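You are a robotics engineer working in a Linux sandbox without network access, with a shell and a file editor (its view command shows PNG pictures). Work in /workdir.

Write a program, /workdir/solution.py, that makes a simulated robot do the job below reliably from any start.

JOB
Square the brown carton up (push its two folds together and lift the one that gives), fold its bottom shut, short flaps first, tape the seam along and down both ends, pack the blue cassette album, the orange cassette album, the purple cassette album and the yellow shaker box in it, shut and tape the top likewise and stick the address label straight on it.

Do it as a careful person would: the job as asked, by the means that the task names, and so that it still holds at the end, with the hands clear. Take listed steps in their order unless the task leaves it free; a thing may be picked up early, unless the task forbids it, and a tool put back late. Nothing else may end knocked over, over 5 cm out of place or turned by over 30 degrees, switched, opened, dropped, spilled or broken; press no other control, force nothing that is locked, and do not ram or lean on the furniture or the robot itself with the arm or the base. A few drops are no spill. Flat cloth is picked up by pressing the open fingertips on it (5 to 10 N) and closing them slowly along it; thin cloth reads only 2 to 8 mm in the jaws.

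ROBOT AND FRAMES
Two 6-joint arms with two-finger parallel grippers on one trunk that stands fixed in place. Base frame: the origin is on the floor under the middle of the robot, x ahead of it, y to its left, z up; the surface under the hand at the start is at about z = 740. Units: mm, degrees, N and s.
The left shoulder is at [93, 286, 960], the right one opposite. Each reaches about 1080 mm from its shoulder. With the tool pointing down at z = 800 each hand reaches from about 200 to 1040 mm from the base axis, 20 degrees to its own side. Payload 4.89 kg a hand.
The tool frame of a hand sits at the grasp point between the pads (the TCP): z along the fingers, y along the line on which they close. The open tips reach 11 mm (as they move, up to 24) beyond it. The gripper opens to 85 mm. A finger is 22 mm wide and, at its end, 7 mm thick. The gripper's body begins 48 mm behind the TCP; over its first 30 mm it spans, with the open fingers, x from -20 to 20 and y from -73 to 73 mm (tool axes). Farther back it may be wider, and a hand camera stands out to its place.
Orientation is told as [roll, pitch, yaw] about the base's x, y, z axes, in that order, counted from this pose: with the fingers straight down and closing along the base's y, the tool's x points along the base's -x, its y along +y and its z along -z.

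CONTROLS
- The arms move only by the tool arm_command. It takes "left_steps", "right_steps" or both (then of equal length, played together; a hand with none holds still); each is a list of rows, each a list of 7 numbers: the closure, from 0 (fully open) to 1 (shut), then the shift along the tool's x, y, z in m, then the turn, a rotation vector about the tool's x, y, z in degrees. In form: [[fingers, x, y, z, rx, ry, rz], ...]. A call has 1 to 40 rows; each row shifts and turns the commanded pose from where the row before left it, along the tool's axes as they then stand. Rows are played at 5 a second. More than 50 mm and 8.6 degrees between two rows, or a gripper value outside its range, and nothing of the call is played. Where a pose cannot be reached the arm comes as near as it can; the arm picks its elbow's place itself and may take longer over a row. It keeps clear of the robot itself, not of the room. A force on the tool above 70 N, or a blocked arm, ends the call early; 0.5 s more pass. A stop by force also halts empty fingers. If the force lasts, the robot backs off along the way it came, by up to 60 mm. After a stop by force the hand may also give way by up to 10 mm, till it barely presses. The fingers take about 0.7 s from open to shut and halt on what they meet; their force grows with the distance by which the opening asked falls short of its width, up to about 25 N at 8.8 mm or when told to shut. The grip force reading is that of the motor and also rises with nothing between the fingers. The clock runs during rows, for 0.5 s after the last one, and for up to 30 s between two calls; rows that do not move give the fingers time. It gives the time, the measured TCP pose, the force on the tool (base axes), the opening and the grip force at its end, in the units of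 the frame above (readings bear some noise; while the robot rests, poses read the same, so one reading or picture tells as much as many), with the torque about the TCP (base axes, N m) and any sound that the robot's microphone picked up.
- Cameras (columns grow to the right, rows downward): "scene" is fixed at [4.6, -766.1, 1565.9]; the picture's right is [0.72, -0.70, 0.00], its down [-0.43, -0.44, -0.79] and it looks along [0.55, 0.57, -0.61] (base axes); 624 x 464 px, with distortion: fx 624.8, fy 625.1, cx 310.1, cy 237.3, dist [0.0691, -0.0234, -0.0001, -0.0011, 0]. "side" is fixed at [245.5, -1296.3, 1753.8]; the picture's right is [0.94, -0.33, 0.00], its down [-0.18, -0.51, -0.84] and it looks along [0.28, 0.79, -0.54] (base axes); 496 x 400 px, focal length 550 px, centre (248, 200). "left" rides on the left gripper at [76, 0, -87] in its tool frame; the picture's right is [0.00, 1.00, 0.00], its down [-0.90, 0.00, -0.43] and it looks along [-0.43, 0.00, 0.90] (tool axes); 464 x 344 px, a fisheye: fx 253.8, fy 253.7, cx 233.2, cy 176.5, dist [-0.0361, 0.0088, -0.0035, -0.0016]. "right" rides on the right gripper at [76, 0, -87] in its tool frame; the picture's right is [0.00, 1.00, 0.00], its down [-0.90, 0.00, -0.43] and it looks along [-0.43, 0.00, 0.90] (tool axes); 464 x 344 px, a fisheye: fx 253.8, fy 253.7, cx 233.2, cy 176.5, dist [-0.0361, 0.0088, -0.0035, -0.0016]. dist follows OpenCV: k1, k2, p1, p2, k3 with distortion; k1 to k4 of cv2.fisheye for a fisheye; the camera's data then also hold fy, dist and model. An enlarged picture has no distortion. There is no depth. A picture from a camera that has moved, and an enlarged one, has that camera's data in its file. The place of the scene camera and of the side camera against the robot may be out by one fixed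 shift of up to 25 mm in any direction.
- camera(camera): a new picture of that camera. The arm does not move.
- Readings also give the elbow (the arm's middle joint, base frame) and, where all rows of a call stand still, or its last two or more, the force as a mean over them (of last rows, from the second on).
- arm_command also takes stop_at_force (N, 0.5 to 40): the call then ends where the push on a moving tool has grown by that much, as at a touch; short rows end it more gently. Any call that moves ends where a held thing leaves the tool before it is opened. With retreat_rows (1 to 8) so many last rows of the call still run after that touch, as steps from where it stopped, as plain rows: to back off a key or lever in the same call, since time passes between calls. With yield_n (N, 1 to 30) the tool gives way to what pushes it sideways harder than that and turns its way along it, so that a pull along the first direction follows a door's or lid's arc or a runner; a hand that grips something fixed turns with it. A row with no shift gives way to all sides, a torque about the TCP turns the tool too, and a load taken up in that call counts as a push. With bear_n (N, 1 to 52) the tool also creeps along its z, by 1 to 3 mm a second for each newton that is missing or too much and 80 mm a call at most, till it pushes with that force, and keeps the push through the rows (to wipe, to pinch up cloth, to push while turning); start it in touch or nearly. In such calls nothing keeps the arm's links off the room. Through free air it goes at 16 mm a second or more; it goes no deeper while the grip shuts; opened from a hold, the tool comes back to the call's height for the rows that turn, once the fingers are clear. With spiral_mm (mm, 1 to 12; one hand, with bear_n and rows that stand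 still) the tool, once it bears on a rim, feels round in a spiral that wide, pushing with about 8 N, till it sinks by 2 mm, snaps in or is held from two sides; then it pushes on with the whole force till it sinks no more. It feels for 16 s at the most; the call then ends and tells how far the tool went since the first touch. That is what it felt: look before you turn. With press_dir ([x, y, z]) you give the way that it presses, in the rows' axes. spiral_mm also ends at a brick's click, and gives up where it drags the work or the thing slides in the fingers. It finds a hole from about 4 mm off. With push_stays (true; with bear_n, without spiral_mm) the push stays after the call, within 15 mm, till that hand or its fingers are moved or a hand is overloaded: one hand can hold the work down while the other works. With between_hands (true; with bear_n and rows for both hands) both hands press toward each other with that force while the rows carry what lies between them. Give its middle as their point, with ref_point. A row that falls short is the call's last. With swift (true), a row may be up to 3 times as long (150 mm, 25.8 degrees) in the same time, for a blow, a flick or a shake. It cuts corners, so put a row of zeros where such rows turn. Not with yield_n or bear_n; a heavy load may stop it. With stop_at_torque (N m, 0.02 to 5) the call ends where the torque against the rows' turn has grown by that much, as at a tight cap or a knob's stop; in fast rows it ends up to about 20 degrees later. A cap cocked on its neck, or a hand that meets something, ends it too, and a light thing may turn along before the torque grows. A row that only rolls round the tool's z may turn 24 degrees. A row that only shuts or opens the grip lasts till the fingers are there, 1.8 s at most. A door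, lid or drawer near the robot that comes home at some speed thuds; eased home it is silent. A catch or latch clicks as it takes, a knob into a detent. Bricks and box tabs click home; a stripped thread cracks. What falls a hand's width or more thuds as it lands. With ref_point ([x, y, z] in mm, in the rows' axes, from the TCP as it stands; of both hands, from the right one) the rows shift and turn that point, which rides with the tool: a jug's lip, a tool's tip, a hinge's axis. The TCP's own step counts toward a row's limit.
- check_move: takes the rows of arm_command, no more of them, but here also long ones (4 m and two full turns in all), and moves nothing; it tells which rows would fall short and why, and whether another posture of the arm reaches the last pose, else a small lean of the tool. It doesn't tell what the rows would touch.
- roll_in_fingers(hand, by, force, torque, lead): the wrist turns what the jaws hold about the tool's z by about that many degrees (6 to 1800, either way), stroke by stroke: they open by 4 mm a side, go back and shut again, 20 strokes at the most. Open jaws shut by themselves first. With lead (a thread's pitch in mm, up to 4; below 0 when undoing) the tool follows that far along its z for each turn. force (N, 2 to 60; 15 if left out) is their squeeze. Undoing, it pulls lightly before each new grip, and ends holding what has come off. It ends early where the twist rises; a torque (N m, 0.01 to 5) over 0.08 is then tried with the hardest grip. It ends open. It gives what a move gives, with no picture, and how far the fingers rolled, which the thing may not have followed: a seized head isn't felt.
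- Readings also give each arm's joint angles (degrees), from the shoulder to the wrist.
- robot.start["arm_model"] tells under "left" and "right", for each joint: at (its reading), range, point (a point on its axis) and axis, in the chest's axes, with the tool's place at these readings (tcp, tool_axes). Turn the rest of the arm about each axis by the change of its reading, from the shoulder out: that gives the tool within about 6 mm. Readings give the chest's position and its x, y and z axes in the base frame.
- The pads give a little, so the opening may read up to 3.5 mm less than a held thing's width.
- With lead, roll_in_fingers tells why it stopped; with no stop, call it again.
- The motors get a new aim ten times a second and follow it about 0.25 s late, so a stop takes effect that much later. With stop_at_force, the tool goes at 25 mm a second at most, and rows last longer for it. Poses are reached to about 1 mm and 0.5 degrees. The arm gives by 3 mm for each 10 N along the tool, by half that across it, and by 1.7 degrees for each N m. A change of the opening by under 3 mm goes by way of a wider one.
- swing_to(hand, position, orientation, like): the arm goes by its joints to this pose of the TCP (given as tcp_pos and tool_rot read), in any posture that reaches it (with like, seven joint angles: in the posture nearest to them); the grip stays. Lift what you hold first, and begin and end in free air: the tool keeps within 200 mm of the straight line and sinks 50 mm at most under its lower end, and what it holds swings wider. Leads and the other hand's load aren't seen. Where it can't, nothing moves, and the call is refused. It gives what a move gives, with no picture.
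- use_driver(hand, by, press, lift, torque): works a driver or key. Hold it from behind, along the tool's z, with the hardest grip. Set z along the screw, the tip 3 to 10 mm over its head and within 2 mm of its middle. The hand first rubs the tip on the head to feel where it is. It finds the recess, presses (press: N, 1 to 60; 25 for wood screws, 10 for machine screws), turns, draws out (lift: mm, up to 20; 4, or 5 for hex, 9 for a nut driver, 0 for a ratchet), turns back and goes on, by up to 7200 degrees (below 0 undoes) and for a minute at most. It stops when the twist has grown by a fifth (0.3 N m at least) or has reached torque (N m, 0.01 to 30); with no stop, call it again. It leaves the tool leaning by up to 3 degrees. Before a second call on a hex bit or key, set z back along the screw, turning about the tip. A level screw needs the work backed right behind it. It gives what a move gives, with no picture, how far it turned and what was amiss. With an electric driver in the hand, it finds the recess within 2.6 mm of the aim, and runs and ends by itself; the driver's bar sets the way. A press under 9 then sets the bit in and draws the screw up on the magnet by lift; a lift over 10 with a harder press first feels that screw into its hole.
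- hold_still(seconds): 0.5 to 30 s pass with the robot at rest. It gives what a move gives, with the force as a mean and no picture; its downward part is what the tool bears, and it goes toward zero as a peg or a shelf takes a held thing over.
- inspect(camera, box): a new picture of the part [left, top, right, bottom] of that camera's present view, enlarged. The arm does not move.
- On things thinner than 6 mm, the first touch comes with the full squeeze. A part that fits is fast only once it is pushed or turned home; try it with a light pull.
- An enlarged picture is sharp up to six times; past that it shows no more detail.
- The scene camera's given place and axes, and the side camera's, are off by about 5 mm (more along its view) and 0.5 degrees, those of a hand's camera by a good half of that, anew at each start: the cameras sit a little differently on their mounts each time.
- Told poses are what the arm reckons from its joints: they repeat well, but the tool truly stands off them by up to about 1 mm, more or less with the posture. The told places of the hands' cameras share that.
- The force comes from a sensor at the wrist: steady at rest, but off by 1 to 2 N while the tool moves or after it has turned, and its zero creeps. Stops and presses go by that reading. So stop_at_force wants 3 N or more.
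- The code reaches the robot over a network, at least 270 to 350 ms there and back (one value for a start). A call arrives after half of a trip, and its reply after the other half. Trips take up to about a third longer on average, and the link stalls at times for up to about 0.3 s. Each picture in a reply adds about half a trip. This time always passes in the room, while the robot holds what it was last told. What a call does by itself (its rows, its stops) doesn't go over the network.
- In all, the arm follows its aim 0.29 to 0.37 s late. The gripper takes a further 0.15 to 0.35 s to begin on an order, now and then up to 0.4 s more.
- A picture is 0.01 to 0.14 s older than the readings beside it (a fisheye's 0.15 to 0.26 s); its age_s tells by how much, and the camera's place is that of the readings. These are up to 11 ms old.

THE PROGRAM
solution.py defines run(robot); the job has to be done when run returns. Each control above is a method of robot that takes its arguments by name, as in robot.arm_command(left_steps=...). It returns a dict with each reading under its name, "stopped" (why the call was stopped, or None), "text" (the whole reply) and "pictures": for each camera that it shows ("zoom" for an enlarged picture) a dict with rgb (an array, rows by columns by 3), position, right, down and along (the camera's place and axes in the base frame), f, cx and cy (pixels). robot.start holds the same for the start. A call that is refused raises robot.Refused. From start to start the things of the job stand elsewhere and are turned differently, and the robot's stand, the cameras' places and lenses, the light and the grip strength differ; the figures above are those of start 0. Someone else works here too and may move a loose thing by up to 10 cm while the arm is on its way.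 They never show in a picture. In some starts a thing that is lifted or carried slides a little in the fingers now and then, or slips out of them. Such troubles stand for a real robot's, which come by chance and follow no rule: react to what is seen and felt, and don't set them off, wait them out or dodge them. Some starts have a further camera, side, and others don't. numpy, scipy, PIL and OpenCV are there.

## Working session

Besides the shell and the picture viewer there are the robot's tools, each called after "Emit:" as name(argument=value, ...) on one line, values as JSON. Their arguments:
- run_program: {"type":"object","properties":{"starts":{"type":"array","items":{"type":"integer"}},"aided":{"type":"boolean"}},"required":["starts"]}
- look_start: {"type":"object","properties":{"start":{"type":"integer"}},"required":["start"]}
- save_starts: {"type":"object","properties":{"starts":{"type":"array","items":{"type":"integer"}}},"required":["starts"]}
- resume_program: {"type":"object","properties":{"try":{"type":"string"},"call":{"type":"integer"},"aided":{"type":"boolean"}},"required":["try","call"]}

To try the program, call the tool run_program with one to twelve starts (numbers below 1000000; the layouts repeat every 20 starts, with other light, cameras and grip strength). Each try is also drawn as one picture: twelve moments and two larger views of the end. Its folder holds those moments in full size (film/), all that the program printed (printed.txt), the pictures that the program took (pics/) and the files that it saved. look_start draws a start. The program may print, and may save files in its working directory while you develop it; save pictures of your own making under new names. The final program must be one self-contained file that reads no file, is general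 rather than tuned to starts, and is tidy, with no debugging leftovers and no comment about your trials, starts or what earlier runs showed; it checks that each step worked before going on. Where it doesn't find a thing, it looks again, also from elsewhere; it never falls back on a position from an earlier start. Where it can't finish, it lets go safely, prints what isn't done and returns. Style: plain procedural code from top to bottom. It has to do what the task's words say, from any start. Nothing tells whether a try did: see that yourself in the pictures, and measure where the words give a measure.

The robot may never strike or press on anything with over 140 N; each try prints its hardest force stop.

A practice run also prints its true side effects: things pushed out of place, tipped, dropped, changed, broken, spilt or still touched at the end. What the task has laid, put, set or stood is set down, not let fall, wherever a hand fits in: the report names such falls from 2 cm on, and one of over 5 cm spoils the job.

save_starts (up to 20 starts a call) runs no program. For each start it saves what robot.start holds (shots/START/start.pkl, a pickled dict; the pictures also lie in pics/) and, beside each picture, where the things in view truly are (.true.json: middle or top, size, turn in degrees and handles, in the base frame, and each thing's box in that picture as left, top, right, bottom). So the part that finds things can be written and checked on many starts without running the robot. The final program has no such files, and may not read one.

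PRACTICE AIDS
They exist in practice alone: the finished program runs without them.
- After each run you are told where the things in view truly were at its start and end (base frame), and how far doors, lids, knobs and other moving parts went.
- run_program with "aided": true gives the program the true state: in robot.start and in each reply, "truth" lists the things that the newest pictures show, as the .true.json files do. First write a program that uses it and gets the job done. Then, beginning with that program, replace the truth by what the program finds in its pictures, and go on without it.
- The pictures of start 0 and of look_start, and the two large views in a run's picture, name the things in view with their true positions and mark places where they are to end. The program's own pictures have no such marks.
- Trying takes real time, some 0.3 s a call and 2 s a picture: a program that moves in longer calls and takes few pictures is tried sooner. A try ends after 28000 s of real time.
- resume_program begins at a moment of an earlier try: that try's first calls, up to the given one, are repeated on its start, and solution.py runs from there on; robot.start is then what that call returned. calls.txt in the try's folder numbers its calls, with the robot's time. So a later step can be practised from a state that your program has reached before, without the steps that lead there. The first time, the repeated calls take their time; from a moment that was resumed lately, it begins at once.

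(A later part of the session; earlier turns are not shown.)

Emit:
run_program(starts=[3,4,7,11], aided=true)

```text
start 3: the program ran to its end; ended at 40 s after 31 calls; force stops 0; side effects: none; picture: runs/041_start3/film.png
truly, at the start (base frame, mm): brown carton middle [678.0, 125.0, 742.0], turned -92.0 degrees; blue cassette album middle [730.0, 383.0, 780.0], turned -7.0 degrees; brown carton inside top [636.0, 127.0, 821.0], turned -92.0 degrees; orange cassette album middle [736.0, 457.0, 780.0], turned -5.0 degrees; purple cassette album middle [742.0, 531.0, 780.0], turned -3.0 degrees; yellow shaker box middle [733.0, 305.0, 778.0], turned -1.0 degrees; address label middle [616.0, -229.0, 819.0], turned -89.0 degrees; brown carton back bottom flap middle [584.0, -26.0, 751.0], turned to 0.0 degrees (shut 90.0, open 0.0); brown carton back wall middle [671.0, -29.0, 751.0], turned to 178.0 degrees (shut 90.0, open 0.0); label feeder middle [642.0, -228.0, 781.0], turned -89.0 degrees; brown carton back top flap middle [759.0, -33.0, 751.0], turned to 0.0 degrees (shut 90.0, open 0.0); order tray middle [733.0, 423.0, 746.0], turned -5.0 degrees; brown carton front bottom flap middle [590.0, 129.0, 742.0], turned to 0.0 degrees (shut 90.0, open 0.0); brown carton left bottom flap middle [596.0, 166.0, 748.0], turned to 0.0 degrees (shut 90.0, open 0.0); brown carton left wall middle [679.0, 163.0, 748.0], turned to 2.0 degrees (shut 90.0, open 0.0); brown carton front top flap middle [765.0, 122.0, 742.0], turned to 0.0 degrees (shut 90.0, open 0.0)
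truly, at the end (base frame, mm): brown carton middle [678.0, 125.0, 742.0], turned -92.0 degrees; blue cassette album middle [730.0, 383.0, 780.0], turned -7.0 degrees; brown carton inside top [636.0, 127.0, 821.0], turned -92.0 degrees; orange cassette album middle [736.0, 457.0, 780.0], turned -5.0 degrees; purple cassette album middle [742.0, 531.0, 780.0], turned -3.0 degrees; yellow shaker box middle [733.0, 305.0, 778.0], turned -1.0 degrees; address label middle [616.0, -229.0, 819.0], turned -89.0 degrees; order tray middle [733.0, 423.0, 746.0], turned -5.0 degrees; red tape gun middle [698.0, -365.0, 773.0], turned 1.0 degrees; packing tray middle [703.0, -299.0, 744.0], turned -89.0 degrees; red patch plug middle [938.0, 579.0, 751.0], turned -90.0 degrees; label feeder middle [642.0, -228.0, 781.0], turned -89.0 degrees; red patch plug middle [938.0, 619.0, 751.0], turned -90.0 degrees; green patch plug middle [938.0, 661.0, 751.0], turned -90.0 degrees; purple patch plug middle [938.0, -479.0, 751.0], turned -90.0 degrees; green patch plug middle [938.0, 701.0, 751.0], turned -90.0 degrees
truly, parts that move: brown carton back bottom flap turns from 90 (shut) to 0 (open) degrees: 0 at the start, 0 to 0 on the way, 0 at the end; brown carton back wall turns from 90 (shut) to 0 (open) degrees: 178 at the start, 178 to 178 on the way, 178 at the end; brown carton back top flap turns from 90 (shut) to 0 (open) degrees: 0 at the start, 0 to 0 on the way, 0 at the end; brown carton front bottom flap turns from 90 (shut) to 0 (open) degrees: 0 at the start, 0 to 0 on the way, 0 at the end; brown carton left bottom flap turns from 90 (shut) to 0 (open) degrees: 0 at the start, 0 to 0 on the way, 0 at the end; brown carton left wall turns from 90 (shut) to 0 (open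) degrees: 2 at the start, 2 to 2 on the way, 2 at the end; brown carton front top flap turns from 90 (shut) to 0 (open) degrees: 0 at the start, 0 to 0 on the way, 0 at the end; brown carton left top flap turns from 90 (shut) to 0 (open) degrees: 0 at the start, 0 to 0 on the way, 0 at the end

start 4: the program ran to its end; ended at 44 s after 31 calls; force stops 0; side effects: none; picture: runs/041_start4/film.png
truly, at the start (base frame, mm): brown carton middle [628.0, 69.0, 742.0], turned -94.0 degrees; blue cassette album middle [638.0, 325.0, 780.0], turned -83.0 degrees; brown carton inside top [586.0, 72.0, 821.0], turned -94.0 degrees; orange cassette album middle [712.0, 336.0, 780.0], turned -81.0 degrees; purple cassette album middle [785.0, 348.0, 780.0], turned -79.0 degrees; yellow shaker box middle [563.0, 303.0, 778.0], turned -77.0 degrees; address label middle [560.0, -272.0, 819.0], turned -92.0 degrees; brown carton back bottom flap middle [530.0, -79.0, 751.0], turned to 0.0 degrees (shut 90.0, open 0.0); brown carton back wall middle [617.0, -85.0, 751.0], turned to 178.0 degrees (shut 90.0, open 0.0); order tray middle [678.0, 331.0, 746.0], turned -81.0 degrees; label feeder middle [586.0, -273.0, 781.0], turned -92.0 degrees; brown carton back top flap middle [705.0, -91.0, 751.0], turned to 0.0 degrees (shut 90.0, open 0.0); brown carton right top flap middle [698.0, -128.0, 744.0], turned to -0.0 degrees (shut 90.0, open 0.0); brown carton front bottom flap middle [540.0, 75.0, 742.0], turned to 0.0 degrees (shut 90.0, open 0.0); brown carton left bottom flap middle [546.0, 113.0, 748.0], turned to 0.0 degrees (shut 90.0, open 0.0); brown carton left wall middle [630.0, 107.0, 748.0], turned to 2.0 degrees (shut 90.0, open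 0.0)
truly, at the end (base frame, mm): brown carton middle [628.0, 69.0, 742.0], turned -94.0 degrees; blue cassette album middle [638.0, 325.0, 780.0], turned -83.0 degrees; brown carton inside top [586.0, 72.0, 821.0], turned -94.0 degrees; orange cassette album middle [712.0, 336.0, 780.0], turned -81.0 degrees; purple cassette album middle [785.0, 348.0, 780.0], turned -79.0 degrees; yellow shaker box middle [563.0, 303.0, 778.0], turned -77.0 degrees; address label middle [560.0, -272.0, 819.0], turned -92.0 degrees; order tray middle [678.0, 331.0, 746.0], turned -81.0 degrees; red tape gun middle [634.0, -412.0, 773.0], turned -2.0 degrees; packing tray middle [642.0, -346.0, 744.0], turned -92.0 degrees; label feeder middle [586.0, -273.0, 781.0], turned -92.0 degrees; red patch plug middle [888.0, 529.0, 751.0], turned -90.0 degrees; brown carton left top flap middle [713.0, 102.0, 748.0], turned to 0.0 degrees (shut 90.0, open 0.0); red patch plug middle [888.0, 570.0, 751.0], turned -90.0 degrees; brown carton left wall middle [630.0, 107.0, 748.0], turned to 2.0 degrees (shut 90.0, open 0.0); brown carton front top flap middle [715.0, 64.0, 742.0], turned to 0.0 degrees (shut 90.0, open 0.0)
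truly, parts that move: brown carton back bottom flap turns from 90 (shut) to 0 (open) degrees: 0 at the start, 0 to 0 on the way, 0 at the end; brown carton back wall turns from 90 (shut) to 0 (open) degrees: 178 at the start, 178 to 178 on the way, 178 at the end; brown carton back top flap turns from 90 (shut) to 0 (open) degrees: 0 at the start, 0 to 0 on the way, 0 at the end; brown carton right top flap turns from 90 (shut) to 0 (open) degrees: -0 at the start, -0 to -0 on the way, -0 at the end; brown carton front bottom flap turns from 90 (shut) to 0 (open) degrees: 0 at the start, 0 to 0 on the way, 0 at the end; brown carton left bottom flap turns from 90 (shut) to 0 (open) degrees: 0 at the start, 0 to 0 on the way, 0 at the end; brown carton left wall turns from 90 (shut) to 0 (open) degrees: 2 at the start, 2 to 2 on the way, 2 at the end; brown carton left top flap turns from 90 (shut) to 0 (open) degrees: 0 at the start, 0 to 0 on the way, 0 at the end

start 7: the program ran to its end; ended at 41 s after 31 calls; force stops 0; side effects: none; picture: runs/041_start7/film.png
truly, at the start (base frame, mm): blue cassette album middle [836.0, 476.0, 780.0], turned -100.0 degrees; brown carton inside top [640.0, 211.0, 821.0], turned -75.0 degrees; orange cassette album middle [909.0, 465.0, 780.0], turned -98.0 degrees; purple cassette album middle [982.0, 455.0, 780.0], turned -96.0 degrees; yellow shaker box middle [757.0, 477.0, 778.0], turned -94.0 degrees; address label middle [637.0, -171.0, 819.0], turned -89.0 degrees; brown carton back bottom flap middle [636.0, 50.0, 751.0], turned to 0.0 degrees (shut 90.0, open 0.0); label feeder middle [663.0, -171.0, 781.0], turned -89.0 degrees; brown carton back wall middle [721.0, 73.0, 751.0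], turned to 178.0 degrees (shut 90.0, open 0.0); brown carton left bottom flap middle [590.0, 237.0, 748.0], turned to 0.0 degrees (shut 90.0, open 0.0); brown carton left wall middle [671.0, 259.0, 748.0], turned to 2.0 degrees (shut 90.0, open 0.0); brown carton front bottom flap middle [596.0, 200.0, 742.0], turned to 0.0 degrees (shut 90.0, open 0.0); brown carton right top flap middle [812.0, 58.0, 744.0], turned to -0.0 degrees (shut 90.0, open 0.0); brown carton back top flap middle [806.0, 95.0, 751.0], turned to 0.0 degrees (shut 90.0, open 0.0); packing tray middle [723.0, -242.0, 744.0], turned -89.0 degrees; brown carton left top flap middle [752.0, 280.0, 748.0], turned to 0.0 degrees (shut 90.0, open 0.0)
truly, at the end (base frame, mm): brown carton middle [681.0, 222.0, 742.0], turned -75.0 degrees; blue cassette album middle [836.0, 476.0, 780.0], turned -100.0 degrees; brown carton inside top [640.0, 211.0, 821.0], turned -75.0 degrees; orange cassette album middle [909.0, 465.0, 780.0], turned -98.0 degrees; purple cassette album middle [982.0, 455.0, 780.0], turned -96.0 degrees; yellow shaker box middle [757.0, 477.0, 778.0], turned -94.0 degrees; address label middle [637.0, -171.0, 819.0], turned -89.0 degrees; order tray middle [875.0, 470.0, 746.0], turned -98.0 degrees; red tape gun middle [718.0, -308.0, 773.0], turned 1.0 degrees; red patch plug middle [938.0, 629.0, 751.0], turned -90.0 degrees; packing tray middle [723.0, -242.0, 744.0], turned -89.0 degrees; label feeder middle [663.0, -171.0, 781.0], turned -89.0 degrees; red patch plug middle [938.0, 669.0, 751.0], turned -90.0 degrees; brown carton left top flap middle [752.0, 280.0, 748.0], turned to 0.0 degrees (shut 90.0, open 0.0); green patch plug middle [938.0, 711.0, 751.0], turned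 -90.0 degrees; brown carton front top flap middle [766.0, 245.0, 742.0], turned to 0.0 degrees (shut 90.0, open 0.0)
truly, parts that move: brown carton back bottom flap turns from 90 (shut) to 0 (open) degrees: 0 at the start, 0 to 0 on the way, 0 at the end; brown carton back wall turns from 90 (shut) to 0 (open) degrees: 178 at the start, 178 to 178 on the way, 178 at the end; brown carton left bottom flap turns from 90 (shut) to 0 (open) degrees: 0 at the start, 0 to 0 on the way, 0 at the end; brown carton left wall turns from 90 (shut) to 0 (open) degrees: 2 at the start, 2 to 2 on the way, 2 at the end; brown carton front bottom flap turns from 90 (shut) to 0 (open) degrees: 0 at the start, 0 to 0 on the way, 0 at the end; brown carton right top flap turns from 90 (shut) to 0 (open) degrees: -0 at the start, -0 to -0 on the way, -0 at the end; brown carton back top flap turns from 90 (shut) to 0 (open) degrees: 0 at the start, 0 to 0 on the way, 0 at the end; brown carton left top flap turns from 90 (shut) to 0 (open) degrees: 0 at the start, 0 to 0 on the way, 0 at the end

start 11: the program ran to its end; ended at 42 s after 31 calls; force stops 0; side effects: none; picture: runs/041_start11/film.png
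truly, at the start (base frame, mm): brown carton middle [520.0, 128.0, 742.0], turned -90.0 degrees; blue cassette album middle [558.0, 403.0, 780.0], turned -9.0 degrees; brown carton inside top [477.0, 128.0, 821.0], turned -90.0 degrees; orange cassette album middle [567.0, 477.0, 780.0], turned -7.0 degrees; purple cassette album middle [576.0, 550.0, 780.0], turned -5.0 degrees; yellow shaker box middle [559.0, 325.0, 778.0], turned -3.0 degrees; address label middle [475.0, -221.0, 819.0], turned -88.0 degrees; brown carton back wall middle [520.0, -27.0, 751.0], turned to 178.0 degrees (shut 90.0, open 0.0); brown carton back top flap middle [607.0, -27.0, 751.0], turned to 0.0 degrees (shut 90.0, open 0.0); order tray middle [563.0, 443.0, 746.0], turned -7.0 degrees; brown carton back bottom flap middle [432.0, -27.0, 751.0], turned to 0.0 degrees (shut 90.0, open 0.0); brown carton front top flap middle [607.0, 128.0, 742.0], turned to 0.0 degrees (shut 90.0, open 0.0); brown carton left wall middle [520.0, 166.0, 748.0], turned to 2.0 degrees (shut 90.0, open 0.0); brown carton left top flap middle [603.0, 166.0, 748.0], turned to 0.0 degrees (shut 90.0, open 0.0); brown carton front bottom flap middle [432.0, 128.0, 742.0], turned to 0.0 degrees (shut 90.0, open 0.0); brown carton left bottom flap middle [436.0, 166.0, 748.0], turned to 0.0 degrees (shut 90.0, open 0.0)
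truly, at the end (base frame, mm): brown carton middle [520.0, 128.0, 742.0], turned -90.0 degrees; blue cassette album middle [558.0, 403.0, 780.0], turned -9.0 degrees; brown carton inside top [477.0, 128.0, 821.0], turned -90.0 degrees; orange cassette album middle [567.0, 477.0, 780.0], turned -7.0 degrees; purple cassette album middle [576.0, 550.0, 780.0], turned -5.0 degrees; yellow shaker box middle [559.0, 325.0, 778.0], turned -3.0 degrees; address label middle [475.0, -221.0, 819.0], turned -88.0 degrees; order tray middle [563.0, 443.0, 746.0], turned -7.0 degrees; red tape gun middle [557.0, -356.0, 773.0], turned 2.0 degrees; packing tray middle [562.0, -290.0, 744.0], turned -88.0 degrees; red patch plug middle [788.0, 579.0, 751.0], turned -90.0 degrees; label feeder middle [501.0, -220.0, 781.0], turned -88.0 degrees; red patch plug middle [788.0, 619.0, 751.0], turned -90.0 degrees; purple patch plug middle [788.0, -479.0, 751.0], turned -90.0 degrees; green patch plug middle [788.0, 701.0, 751.0], turned -90.0 degrees; purple patch plug middle [788.0, -520.0, 751.0], turned -90.0 degrees
truly, parts that move: brown carton back wall turns from 90 (shut) to 0 (open) degrees: 178 at the start, 178 to 178 on the way, 178 at the end; brown carton back top flap turns from 90 (shut) to 0 (open) degrees: 0 at the start, 0 to 0 on the way, 0 at the end; brown carton back bottom flap turns from 90 (shut) to 0 (open) degrees: 0 at the start, 0 to 0 on the way, 0 at the end; brown carton front top flap turns from 90 (shut) to 0 (open) degrees: 0 at the start, 0 to 0 on the way, 0 at the end; brown carton left wall turns from 90 (shut) to 0 (open) degrees: 2 at the start, 2 to 2 on the way, 2 at the end; brown carton left top flap turns from 90 (shut) to 0 (open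) degrees: 0 at the start, 0 to 0 on the way, 0 at the end; brown carton front bottom flap turns from 90 (shut) to 0 (open) degrees: 0 at the start, 0 to 0 on the way, 0 at the end; brown carton left bottom flap turns from 90 (shut) to 0 (open) degrees: 0 at the start, 0 to 0 on the way, 0 at the end
```

```bash
ls /workdir/runs/041*
```

```text
/workdir/runs/041_start11:
calls.txt
data.pkl
film
film.png
pics
printed.txt
solution.py

/workdir/runs/041_start3:
calls.txt
data.pkl
film
film.png
pics
printed.txt
solution.py

/workdir/runs/041_start4:
calls.txt
data.pkl
film
film.png
pics
printed.txt
solution.py

/workdir/runs/041_start7:
calls.txt
data.pkl
film
film.png
pics
printed.txt
solution.py
```

```bash
cd /workdir; ls; ls dev runs | head -100
```

```text
dev
mk.sh
mont.py
pics
runs
shots
solution.py
start0
dev:
fake.py
flaplib.py
fliplib.py
grid.py
gunlib.py
kin.py
lay.py
lib0.py
packlib.py

runs:
002_start9
003_start9
004_start9
005_start9
006_start9
007_start9
008_start9
009_start9
010_start9
011_start9
012_start9
013_start9
014_start9
015_start9
016_start9
017_start9
018_start9
019_start9
020_start9
021_start9
022_start9
023_start9
024_start9
025_start9
026_start9
027_start9
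028_start9
029_start9
030_start9
031_start9
032_start9
033_start9
034_start9
035_start9
036_start9
037_start9
038_start9
039_start9
040_start9
041_start11
041_start3
041_start4
041_start7
```

```bash
cd /workdir; cat dev/lib0.py dev/flaplib.py dev/gunlib.py
```

```text
import numpy as np, cv2, json, pickle, re
from scipy.spatial.transform import Rotation as Rot
np.set_printoptions(precision=1,suppress=True,linewidth=200)
R0=np.diag([-1.,1,-1])
S={}
KNOWN={'clock','chest position','chest axes'}|{h+k for h in('left','right') for k in('_tcp_pos','_tool_rot','_force','_torque','_opening','_grasp_force','_joint angles','_elbow'," joints allow a turn about the tool's z of")}
def A(*a): return np.array(a,float)
def unit(v): v=np.asarray(v,float); return v/np.linalg.norm(v)
def rot(ax,deg): return Rot.from_rotvec(unit(ax)*np.radians(deg)).as_matrix()
def rpy2R(rpy): return Rot.from_euler('xyz',rpy,degrees=True).as_matrix()@R0
def R2rpy(R): return Rot.from_matrix(R@R0).as_euler('xyz',degrees=True)
def frame(z,y=None,x=None):
    z=unit(z)
    if y is not None:
        y=np.asarray(y,float); y=unit(y-z*(y@z)); return np.column_stack([np.cross(y,z),y,z])
    x=np.asarray(x,float); x=unit(x-z*(x@z)); return np.column_stack([x,np.cross(z,x),z])
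X,Y,Z=np.eye(3)
def init(robot):
    S['robot']=robot; S['r']=robot.start; S['T']={}
    S['grip']={h:(0. if robot.start[h+'_opening']>84 else (1. if robot.start[h+'_grasp_force']>8 or robot.start[h+'_opening']<2 else 1-robot.start[h+'_opening']/85)) for h in('left','right')}
    S['cmd']={h:pose(h) for h in('left','right')}
    note(robot.start)
def note(r):
    if 'left_tcp_pos' in r: S['r']=r
    for t in r.get('truth',[]) or []: S['T'][t['name']]=t
    return r
def pose(h): return np.array(S['r'][h+'_tcp_pos'],float),rpy2R(S['r'][h+'_tool_rot'])
def force(h): return np.array(S['r'][h+'_force'],float)
def state(tag=''):
    r=S['r']
    print(tag,'t=%.1f'%r['clock'],'STOP:'+str(r['stopped'])[:75] if r['stopped'] else '',*['| %s %s %s F%s o%.1f'%(h[0],A(*r[h+'_tcp_pos']),A(*r[h+'_tool_rot']),A(*r[h+'_force']),r[h+'_opening']) for h in('left','right')], r.get('sound',''))
def swing(h,p,R,like=None):
    kw={} if like is None else {'like':list(like)}
    r=note(S['robot'].swing_to(hand=h,position=[float(v) for v in p],orientation=[float(v) for v in R2rpy(R)],**kw))
    S['cmd'][h]=pose(h); return r
def nrows(a,b,mm,deg):
    return max(1,int(np.ceil(max(np.linalg.norm(b[0]-a[0])/mm,np.degrees(Rot.from_matrix(a[1].T@b[1]).magnitude())/deg)-1e-6)))
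def move(left=None,right=None,mm=30,deg=7,**kw):
    """waypoint lists of (p,R[,grip]) per hand"""
    W={h:w for h,w in(('left',left),('right',right)) if w is not None}
    W={h:([w] if isinstance(w,tuple) else w) for h,w in W.items()}
    cur={h:S['cmd'][h] for h in W}; rows={h:[] for h in W}; ends={h:[] for h in W}
    for k in range(max(len(w) for w in W.values())):
        tg={}
        for h,w in W.items():
            wp=w[min(k,len(w)-1)]
            tg[h]=(cur[h][0] if wp[0] is None else np.asarray(wp[0],float),cur[h][1] if wp[1] is None else wp[1])
            if len(wp)>2: S['grip'][h]=float(wp[2])
        n=max(nrows(cur[h],tg[h],mm,deg) for h in W)
        for h in W:
            p0,Ra=cur[h]; rv=Rot.from_matrix(Ra.T@tg[h][1]).as_rotvec()/n; dp=(tg[h][0]-p0)/n
            p,R=p0,Ra
            for i in range(n):
                rows[h].append([S['grip'][h]]+[float(v) for v in R.T@dp/1000]+[float(v) for v in np.degrees(rv)])
                p=p+dp; R=R@Rot.from_rotvec(rv).as_matrix(); ends[h].append((p,R))
            cur[h]=tg[h]
    N=len(next(iter(rows.values())))
    for i in range(0,N,40):
        r=note(S['robot'].arm_command(**{h+'_steps':rows[h][i:i+40] for h in W},**kw))
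        for h in W: S['cmd'][h]=ends[h][min(i+40,N)-1]
        extra=[l for l in r['text'].splitlines() if l.split(':')[0] not in r or l.split(':')[0] not in KNOWN]
        extra=[l for l in extra if 'mean force' not in l]
        if extra and not (r['stopped'] and 'as was asked' in r['stopped']): print('  !!',' / '.join(extra)[:400])
        if any(np.linalg.norm(pose(h)[0]-S['cmd'][h][0])>25 for h in W) and not r['stopped'] and not kw: raise RuntimeError('fell short %s'%[(h,pose(h)[0],S['cmd'][h][0]) for h in W])
        m=re.search(r'row (\d+) \((\w+) hand\): the held thing left',r['text'])
        if m and S['grip'][m[2]]<.5:
            for h in W: S['cmd'][h]=pose(h)
            return move(**{h:ends[h][min(N-1,i+int(m[1])):] for h in W},mm=48,deg=8.5,**kw)
        if r['stopped'] or 'bear_n' in kw or 'yield_n' in kw:
            for h in W: S['cmd'][h]=pose(h)
            if r['stopped']: break
    return r
def go(h,p=None,R=None,g=None,**kw):
    return move(**{h:[(p,R) if g is None else (p,R,g)]},**kw)
def grip(h,g): return go(h,g=g)
def cam(c): return note(S['robot'].camera(camera=c))['pictures'][c]
def zoom(c,box): return note(S['robot'].inspect(camera=c,box=[int(v) for v in box]))['pictures']['zoom']
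def project(pic,P):
    P=np.atleast_2d(P)-np.asarray(pic['position']); x=P@pic['right']; y=P@pic['down']; z=P@pic['along']
    m=pic.get('model')
    if m=='fisheye':
        r=np.hypot(x,y)+1e-9; t=np.arctan2(r,z); k=pic['dist']; s=t*(1+k[0]*t**2+k[1]*t**4+k[2]*t**6+k[3]*t**8)/r; x,y=x*s,y*s
    else:
        x,y=x/z,y/z
        if m:
            k1,k2,p1,p2,k3=pic['dist']; r2=x*x+y*y; s=1+k1*r2+k2*r2**2+k3*r2**3
            x,y=x*s+2*p1*x*y+p2*(r2+2*x*x),y*s+p1*(r2+2*y*y)+2*p2*x*y
    return np.stack([pic['cx']+pic['f']*x,pic['cy']+pic.get('fy',pic['f'])*y],-1)
CAMP=A(76,0,-87); CAMA=np.column_stack([A(0,1,0),A(-.9025,0,-.4307),A(-.4307,0,.9025)])
def campose(target,direction,dist,rightv):
    a=unit(direction); r=np.asarray(rightv,float); r=unit(r-a*(r@a)); R=np.column_stack([r,np.cross(a,r),a])@CAMA.T
    R=Rot.from_matrix(R).as_matrix()
    return np.asarray(target)-a*dist-R@CAMP,R
def zoomat(c,P,half,pic=None):
    pic=pic or cam(c); u,v=project(pic,P)[0]; H,W=pic['rgb'].shape[:2]
    hv=half*H/W
    return zoom(c,[max(0,u-half),max(0,v-hv),min(W,u+half),min(H,v+hv)])
def tr(*names):
    for n,t in S['T'].items():
        if any(k in n for k in names): print('   ',n,{k:v for k,v in t.items() if k not in('name','moves','shut_open')})
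def angles():
    print('    ang',{n[13:]:t['now'] for n,t in S['T'].items() if 'now' in t and 'carton' in n})
def ang():
    return ' '.join('%s=%.0f'%(''.join(w[0] for w in n.split()[2:]).replace('f','',0)[:2],t['now']) for n,t in sorted(S['T'].items()) if 'now' in t and 'carton' in n and any(t2['name']==n for t2 in S['r'].get('truth',[])))
def st(tag):
    r=S['r']; print(tag,'STOP' if r['stopped'] else '',*['%s%s F%s o%.0f'%(h[0],np.round(r[h+'_tcp_pos']).astype(int),A(*r[h+'_force']),r[h+'_opening']) for h in('left','right')],ang())
def cur(h): return S['cmd'][h][0].copy()
def curR(h): return S['cmd'][h][1].copy()
def cc():
    T=S['T']; now={t['name'] for t in S['r'].get('truth',[]) or []}
    for a,b in(('brown carton left wall','brown carton right wall'),('brown carton','brown carton back wall')):
        if a in now and b in now: return 'c%s y%s'%(((A(*T[a]['centre'])+A(*T[b]['centre']))/2).round().astype(int),T['brown carton']['yaw'])
    return ''
def st(tag):
    r=S['r']; print(tag,'STOP' if r['stopped'] else '',*['%s%s F%s'%(h[0],np.round(r[h+'_tcp_pos']).astype(int),np.round(r[h+'_force']).astype(int)) for h in('left','right')],ang(),cc())
def tilt_yaw(h,p,R):
    z=R[:,2]; ax=np.cross(-Z,z); s=np.linalg.norm(ax); tilt=ax/max(s,1e-9)*np.arctan2(s,-z[2])
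    Q=Rot.from_rotvec(-tilt).as_matrix()@R@R0; yaw=np.degrees(np.arctan2(Q[1,0],Q[0,0]))
    sd=1 if h=='left' else -1; d=(p-242*z-A(60,420*sd,0))[:2]
    q1=np.degrees(np.arctan2(d[1],d[0])+sd*np.arcsin(min(1,127/np.linalg.norm(d))))
    return tilt,q1+(yaw-q1+180)%360-180
def way(h,a,b,n=None):
    """waypoints from a to b that keep the wrist inside its range"""
    (t0,y0),(t1,y1)=tilt_yaw(h,*a[:2]),tilt_yaw(h,*b[:2]); n=n or 4
    return [(a[0]+(b[0]-a[0])*s,Rot.from_rotvec(t0+(t1-t0)*s).as_matrix()@rot(Z,y0+(y1-y0)*s)@R0)+tuple(b[2:]) for s in np.arange(1,n+1)/n]
def travel(mm=45,deg=8.4,**W):
    out={}
    for h,ws in W.items():
        a=S['cmd'][h]; out[h]=[]
        for b in ([ws] if isinstance(ws,tuple) else ws):
            b=(a[0] if b[0] is None else b[0],a[1] if b[1] is None else b[1])+tuple(b[2:]); out[h]+=way(h,a,b); a=b
    return move(**out,mm=mm,deg=deg)
SHUT=(A(0,0,24.5),[A(a,b,0) for a in(-11,11) for b in(-6.5,6.5)]+[A(a,b,-6) for a in(-11,11) for b in(-13,13)])
def OPEN(s): return (A(0,45.75*s,11),[A(a,b,0) for a in(-11,11) for b in(-3.25,3.25)])
def on_flap(hinge,out,a,r,R,tip,g,lift=0):
    a=np.radians(a); d=-out*np.sin(a)+Z*np.cos(a); n=out*np.cos(a)+Z*np.sin(a)
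    h=-min(n@R@c for c in tip[1])
    return (hinge+d*r+n*(1.8+h+lift)-R@tip[0],R,g)
def lean(d,deg,x): return frame(-Z*np.cos(np.radians(deg))-unit(d)*np.sin(np.radians(deg)),x=x)
def up(q,h): return (q[0]+Z*h,)+q[1:]
def close_flaps(C,t):
    w=np.cross(Z,t); BOTH=(A(0,0,11),OPEN(1)[1])
    RR=lean(w,15,w); RL=lean(t,40,t)
    far=lambda a,r,lift=0: on_flap(C-t*116.8-4*Z+w*22,-t,a,r,RR,OPEN(np.sign(RR[:,1]@-t)),0,lift)
    near=lambda a,r,lift=0: on_flap(C+t*116.8-4*Z+w*26,t,a,r,RL,SHUT,1,lift)
    travel(right=[up(far(0,60,15),50),far(0,60,15)],left=[up(near(0,55,15),50),near(0,55,15)],deg=8); st('pre')
    move(right=[far(a,r) for a,r in((0,60),(20,59),(40,58),(55,58),(60,62),(62,64),(75,70),(85,73),(92,74.3))],left=[near(a,r) for a,r in((0,55),(20,54),(40,52),(55,50),(75,47),(95,44))],mm=12); st('short')
    R2=lean(-w,32,-w)
    first=lambda a,r,lift=0: on_flap(C-w*78.8,-w,a,r,R2,BOTH,0,lift)
    travel(left=[(cur('left')+Z*60+t*50,None,1),(cur('left')+Z*120+t*70-w*110,lean(t-w,30,t-w),1),up(first(0,68,25),40),first(0,68,15)]); st('pre2')
    move(left=[first(*x) for x in((0,68),(15,65),(30,62),(45,59),(60,57),(75,55),(90,53),(90,53,-6))],mm=12); st('first')
    R3=lean(w,25,w)
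    second=lambda a,r,lift=0: on_flap(C+w*78.8-t*40,w,a,r,R3,BOTH,0,lift)
    travel(right=[(cur('right')-RR[:,2]*115,None),up(second(0,68,20),40),second(0,68,15)]); st('pre3')
    move(right=[second(*x) for x in((0,68),(15,65),(30,62),(45,59),(60,56),(75,53),(90,50),(90,50,-6))],mm=12); st('second')
    R4=lean(t,25,t)
    hold=lambda lift: on_flap(C+t*72,t,90,0,R4,BOTH,0,lift)
    travel(left=[(cur('left')+Z*75-w*25,None),(hold(75)[0]-w*40+t*20,R4,0),hold(60)]); move(left=hold(-7),mm=12); st('hold')
    go('right',cur('right')-R3[:,2]*120); st('off')
ROLLER=A(235.4,-35.6,0)
def dirv(a): return A(np.cos(np.radians(a)),np.sin(np.radians(a)),0)
def gunR(t,th):
    c,s=np.cos(np.radians(th)),np.sin(np.radians(th))
    return np.column_stack([-(c*t+s*Z),-s*t+c*Z,np.cross(Z,t)])
def grasp_in_gun(tau,u=50,w=2):
    return A(u,0,w),rot(Y,-tau)@rot(Z,180)@R0
def gunpose(roller,t,th,G):
    Rg=gunR(t,th); return (roller+Rg@(G[0]-ROLLER),Rg@G[1])
def tq(h): return np.round(S['r'][h+'_torque'],2).tolist()
def gs(tag):
    r=S['r']; print(tag,'STOP' if r['stopped'] else '',np.round(r['right_tcp_pos']).astype(int),'F',A(*r['right_force']),'T',tq('right'),'o',r['right_opening'],'LF',A(*r['left_force']),r.get('sound',''))
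def gun_in_hand():
    g=S['T']['red tape gun']; p,R=pose('right'); h=R.T@(A(*g['handles'][0])-p); c=R.T@(A(*g['centre'])-p); d=c-h
    print('   gun: handle',h,'d',d,'tau %.1f'%np.degrees(np.arctan2(d[2],d[0])),'tilt',g['tilt'],g['foot_top_z'])
def pick_gun(tau=30,u=50,w=2):
    T=S['T']
    travel(right=(A(480,-400,1000),R0,0)); cam('right'); print([t['name'] for t in S['r']['truth']])
    g=T.setdefault('red tape gun',{'centre': [535.0, -391.0, 773.0], 'yaw': -5.0, 'tilt': 0, 'foot_top_z': [744.0, 802.0], 'handles': [[440.0, -400.0, 773.0]]})
    H=A(*g['handles'][0]); Rg=rot(Z,g['yaw']); G=grasp_in_gun(tau,u,w)
    p=H+Rg@G[0]; R=Rg@G[1]
    travel(right=[(p+Z*150,R,.35),(p,R,.35)]); gs('at'); cam('right')
    grip('right',1); gs('shut')
    for z in (30,60,100,200):
        go('right',p+Z*z,mm=10); cam('right'); gs(z); gun_in_hand()
def taper(C,t,G,f0):
    w=np.cross(Z,t)
    def at(*pts,**kw):
        move(right=[gunpose(C+t*a+Z*z,t,th,G) for a,z,th in pts],mm=kw.pop('mm',6),deg=3,**kw)
        p,R=pose('right'); rr=p+R@G[1].T@(ROLLER-G[0])-C; B=np.array([t,w,Z])
        print(pts[-1],(B@rr).round(),'F',B@(force('right')-f0),'T',(B@S['r']['right_torque']*10).round(),S['r']['right_opening'],'LF',(B@force('left')).round())
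    return at
def carton_truth(tguess):
    for c in('side','scene','right','left'):
        try: cam(c)
        except Exception: continue
        now={t['name'] for t in S['r']['truth']}; T=S['T']
        for a,b in(('brown carton left wall','brown carton right wall'),('brown carton','brown carton back wall')):
            if a in now and b in now and 'brown carton' in now:
                t=dirv(T['brown carton']['yaw']); return (A(*T[a]['centre'])+A(*T[b]['centre']))/2+48*Z,t*np.sign(t@tguess)
def G_truth():
    cam('right'); g=S['T']['red tape gun']; p,R=pose('right'); h=R.T@(A(*g['handles'][0])-p); c=R.T@(A(*g['centre'])-p); d=c-h
    tau=np.arctan2(d[2],d[0]); u=-h@A(np.cos(tau),0,np.sin(tau)); w=-h@A(np.sin(tau),0,-np.cos(tau)); print('G',np.degrees(tau).round(1),u.round(1),w.round(1))
    return grasp_in_gun(np.degrees(tau),u,w)
def pick_gun(H,yaw,tau=30,u=50,w=2):
    Rg=rot(Z,yaw); G=grasp_in_gun(tau,u,w)
    p=H+Rg@G[0]; R=Rg@G[1]
    travel(right=[(A(560,-300,1080),None),(p+Z*200,R,.35),(p,R,.35)])
    grip('right',1); go('right',p+Z*60,mm=10); go('right',p+Z*280,mm=25)
def put_gun(H,yaw,G):
    Rg=rot(Z,yaw); p=H+Rg@G[0]; R=Rg@grasp_in_gun(30)[1]
    travel(right=[(p+Z*280,R)],mm=30,deg=7); go('right',p+Z*60); go('right',p+Z*1,mm=8); gs('down')
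    grip('right',.35); go('right',p+Z*200)
def look(h,target,d,dist,rightv,half=110):
    p,R=campose(target,d,dist,rightv); travel(**{h:(p,R,0)}); pic=cam(h); return zoomat(h,target,half,pic)
def roll_pose(C,t,G,a,z,nang,F,th,off):
    """roller centre (a,z), surface normal nang deg from Z toward t, force F"""
    n=t*np.sin(np.radians(nang))+Z*np.cos(np.radians(nang)); r=unit(gunR(t,th)@((G[0]-ROLLER)*A(1,1,0)))
    give=F*(2.85*n-2.45*r*(r@n))
    return gunpose(C+t*a+Z*z+off-give,t,th,G)
def tape(C,t,G):
    w=np.cross(Z,t); off=np.zeros(3); B=np.array([t,w,Z])
    def run_(*pts,mm=6,fix=.0):
        move(right=[roll_pose(C,t,G,*p,off) for p in pts],mm=mm,deg=3)
        a,z,na,F,th=pts[-1]; n=t*np.sin(np.radians(na))+Z*np.cos(np.radians(na)); f=force('right')-f0
        c=n@(roll_pose(C,t,G,a,z,na,0,th,off)[0]-roll_pose(C,t,G,a,z,na,1,th,off)[0])
        off[:]+=fix*n*c*(f@n-F)
        print(np.round(pts[-1]).astype(int),'F',B@f,S['r']['right_opening'],'LF',(B@force('left')).round(),'off',B@off)
        assert S['r']['right_opening']<26
    def corner(s,na,F,th): return (s*118+13*np.sin(np.radians(na)),13*np.cos(np.radians(na)),na,F,th)
    f0=0; run_((-145,-60,-90,0,110),mm=20); f0=force('right')
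    run_((-131.6,-60,-90,4,110),fix=1); run_((-131.6,-60,-90,7.5,110))
    run_((-131.6,-54,-90,6,110),(-131.6,-10,-90,5,90))
    for q in [(-131.6,-4,-90,4,84),(-129.9,2.5,-60,3.5,76),(-125.1,7.3,-35,3.5,70),(-121,10.3,-35,3.5,66),(-116,12.7,-12,3.5,64),(-110,13,0,4,64)]: run_(q,mm=3)
    run_((-106,13,0,6,64),fix=.8,mm=4)
    run_((-103,13,0,8,66),(-55,13,0,8,80),fix=.6,mm=8)
    RS=lean(-w,45,-w); side=lambda lift: on_flap(C-w*78.8-Z*3,-w,90,24,RS,(A(0,0,11),OPEN(1)[1]),0,lift)
    travel(left=[(cur('left')+Z*30+t*20,None),(side(60)[0]-w*60+t*80,RS),side(15)]); move(left=side(-9),mm=5); cam('side'); st('side')
    run_((20,13,0,8,62),(70,13,0,7,48),mm=8,fix=.5); run_((108,13,0,5,38),mm=8,fix=.5)
    run_((113,13,0,4,38),(121,10.3,35,3,38),mm=4); run_((125.1,7.3,40,3,38),(129.9,2.5,60,2.5,38),mm=4); run_((131.6,-4,90,2,38),mm=4); run_((131.6,-10,90,5,38),mm=4,fix=.7)
    run_((131.6,-16,90,5,38),(131.6,-63,90,5,38))
    def pics(): zoomat('side',C+t*125,70)
    pics()
    for th in(44,48,52,56,60,64):
        run_((131.6,-63,90,1,th))
        if 'snap' in S['r']['text']: break
    run_((165,-65,90,0,th),(165,50,90,0,66),mm=20); pics(); st('')
```

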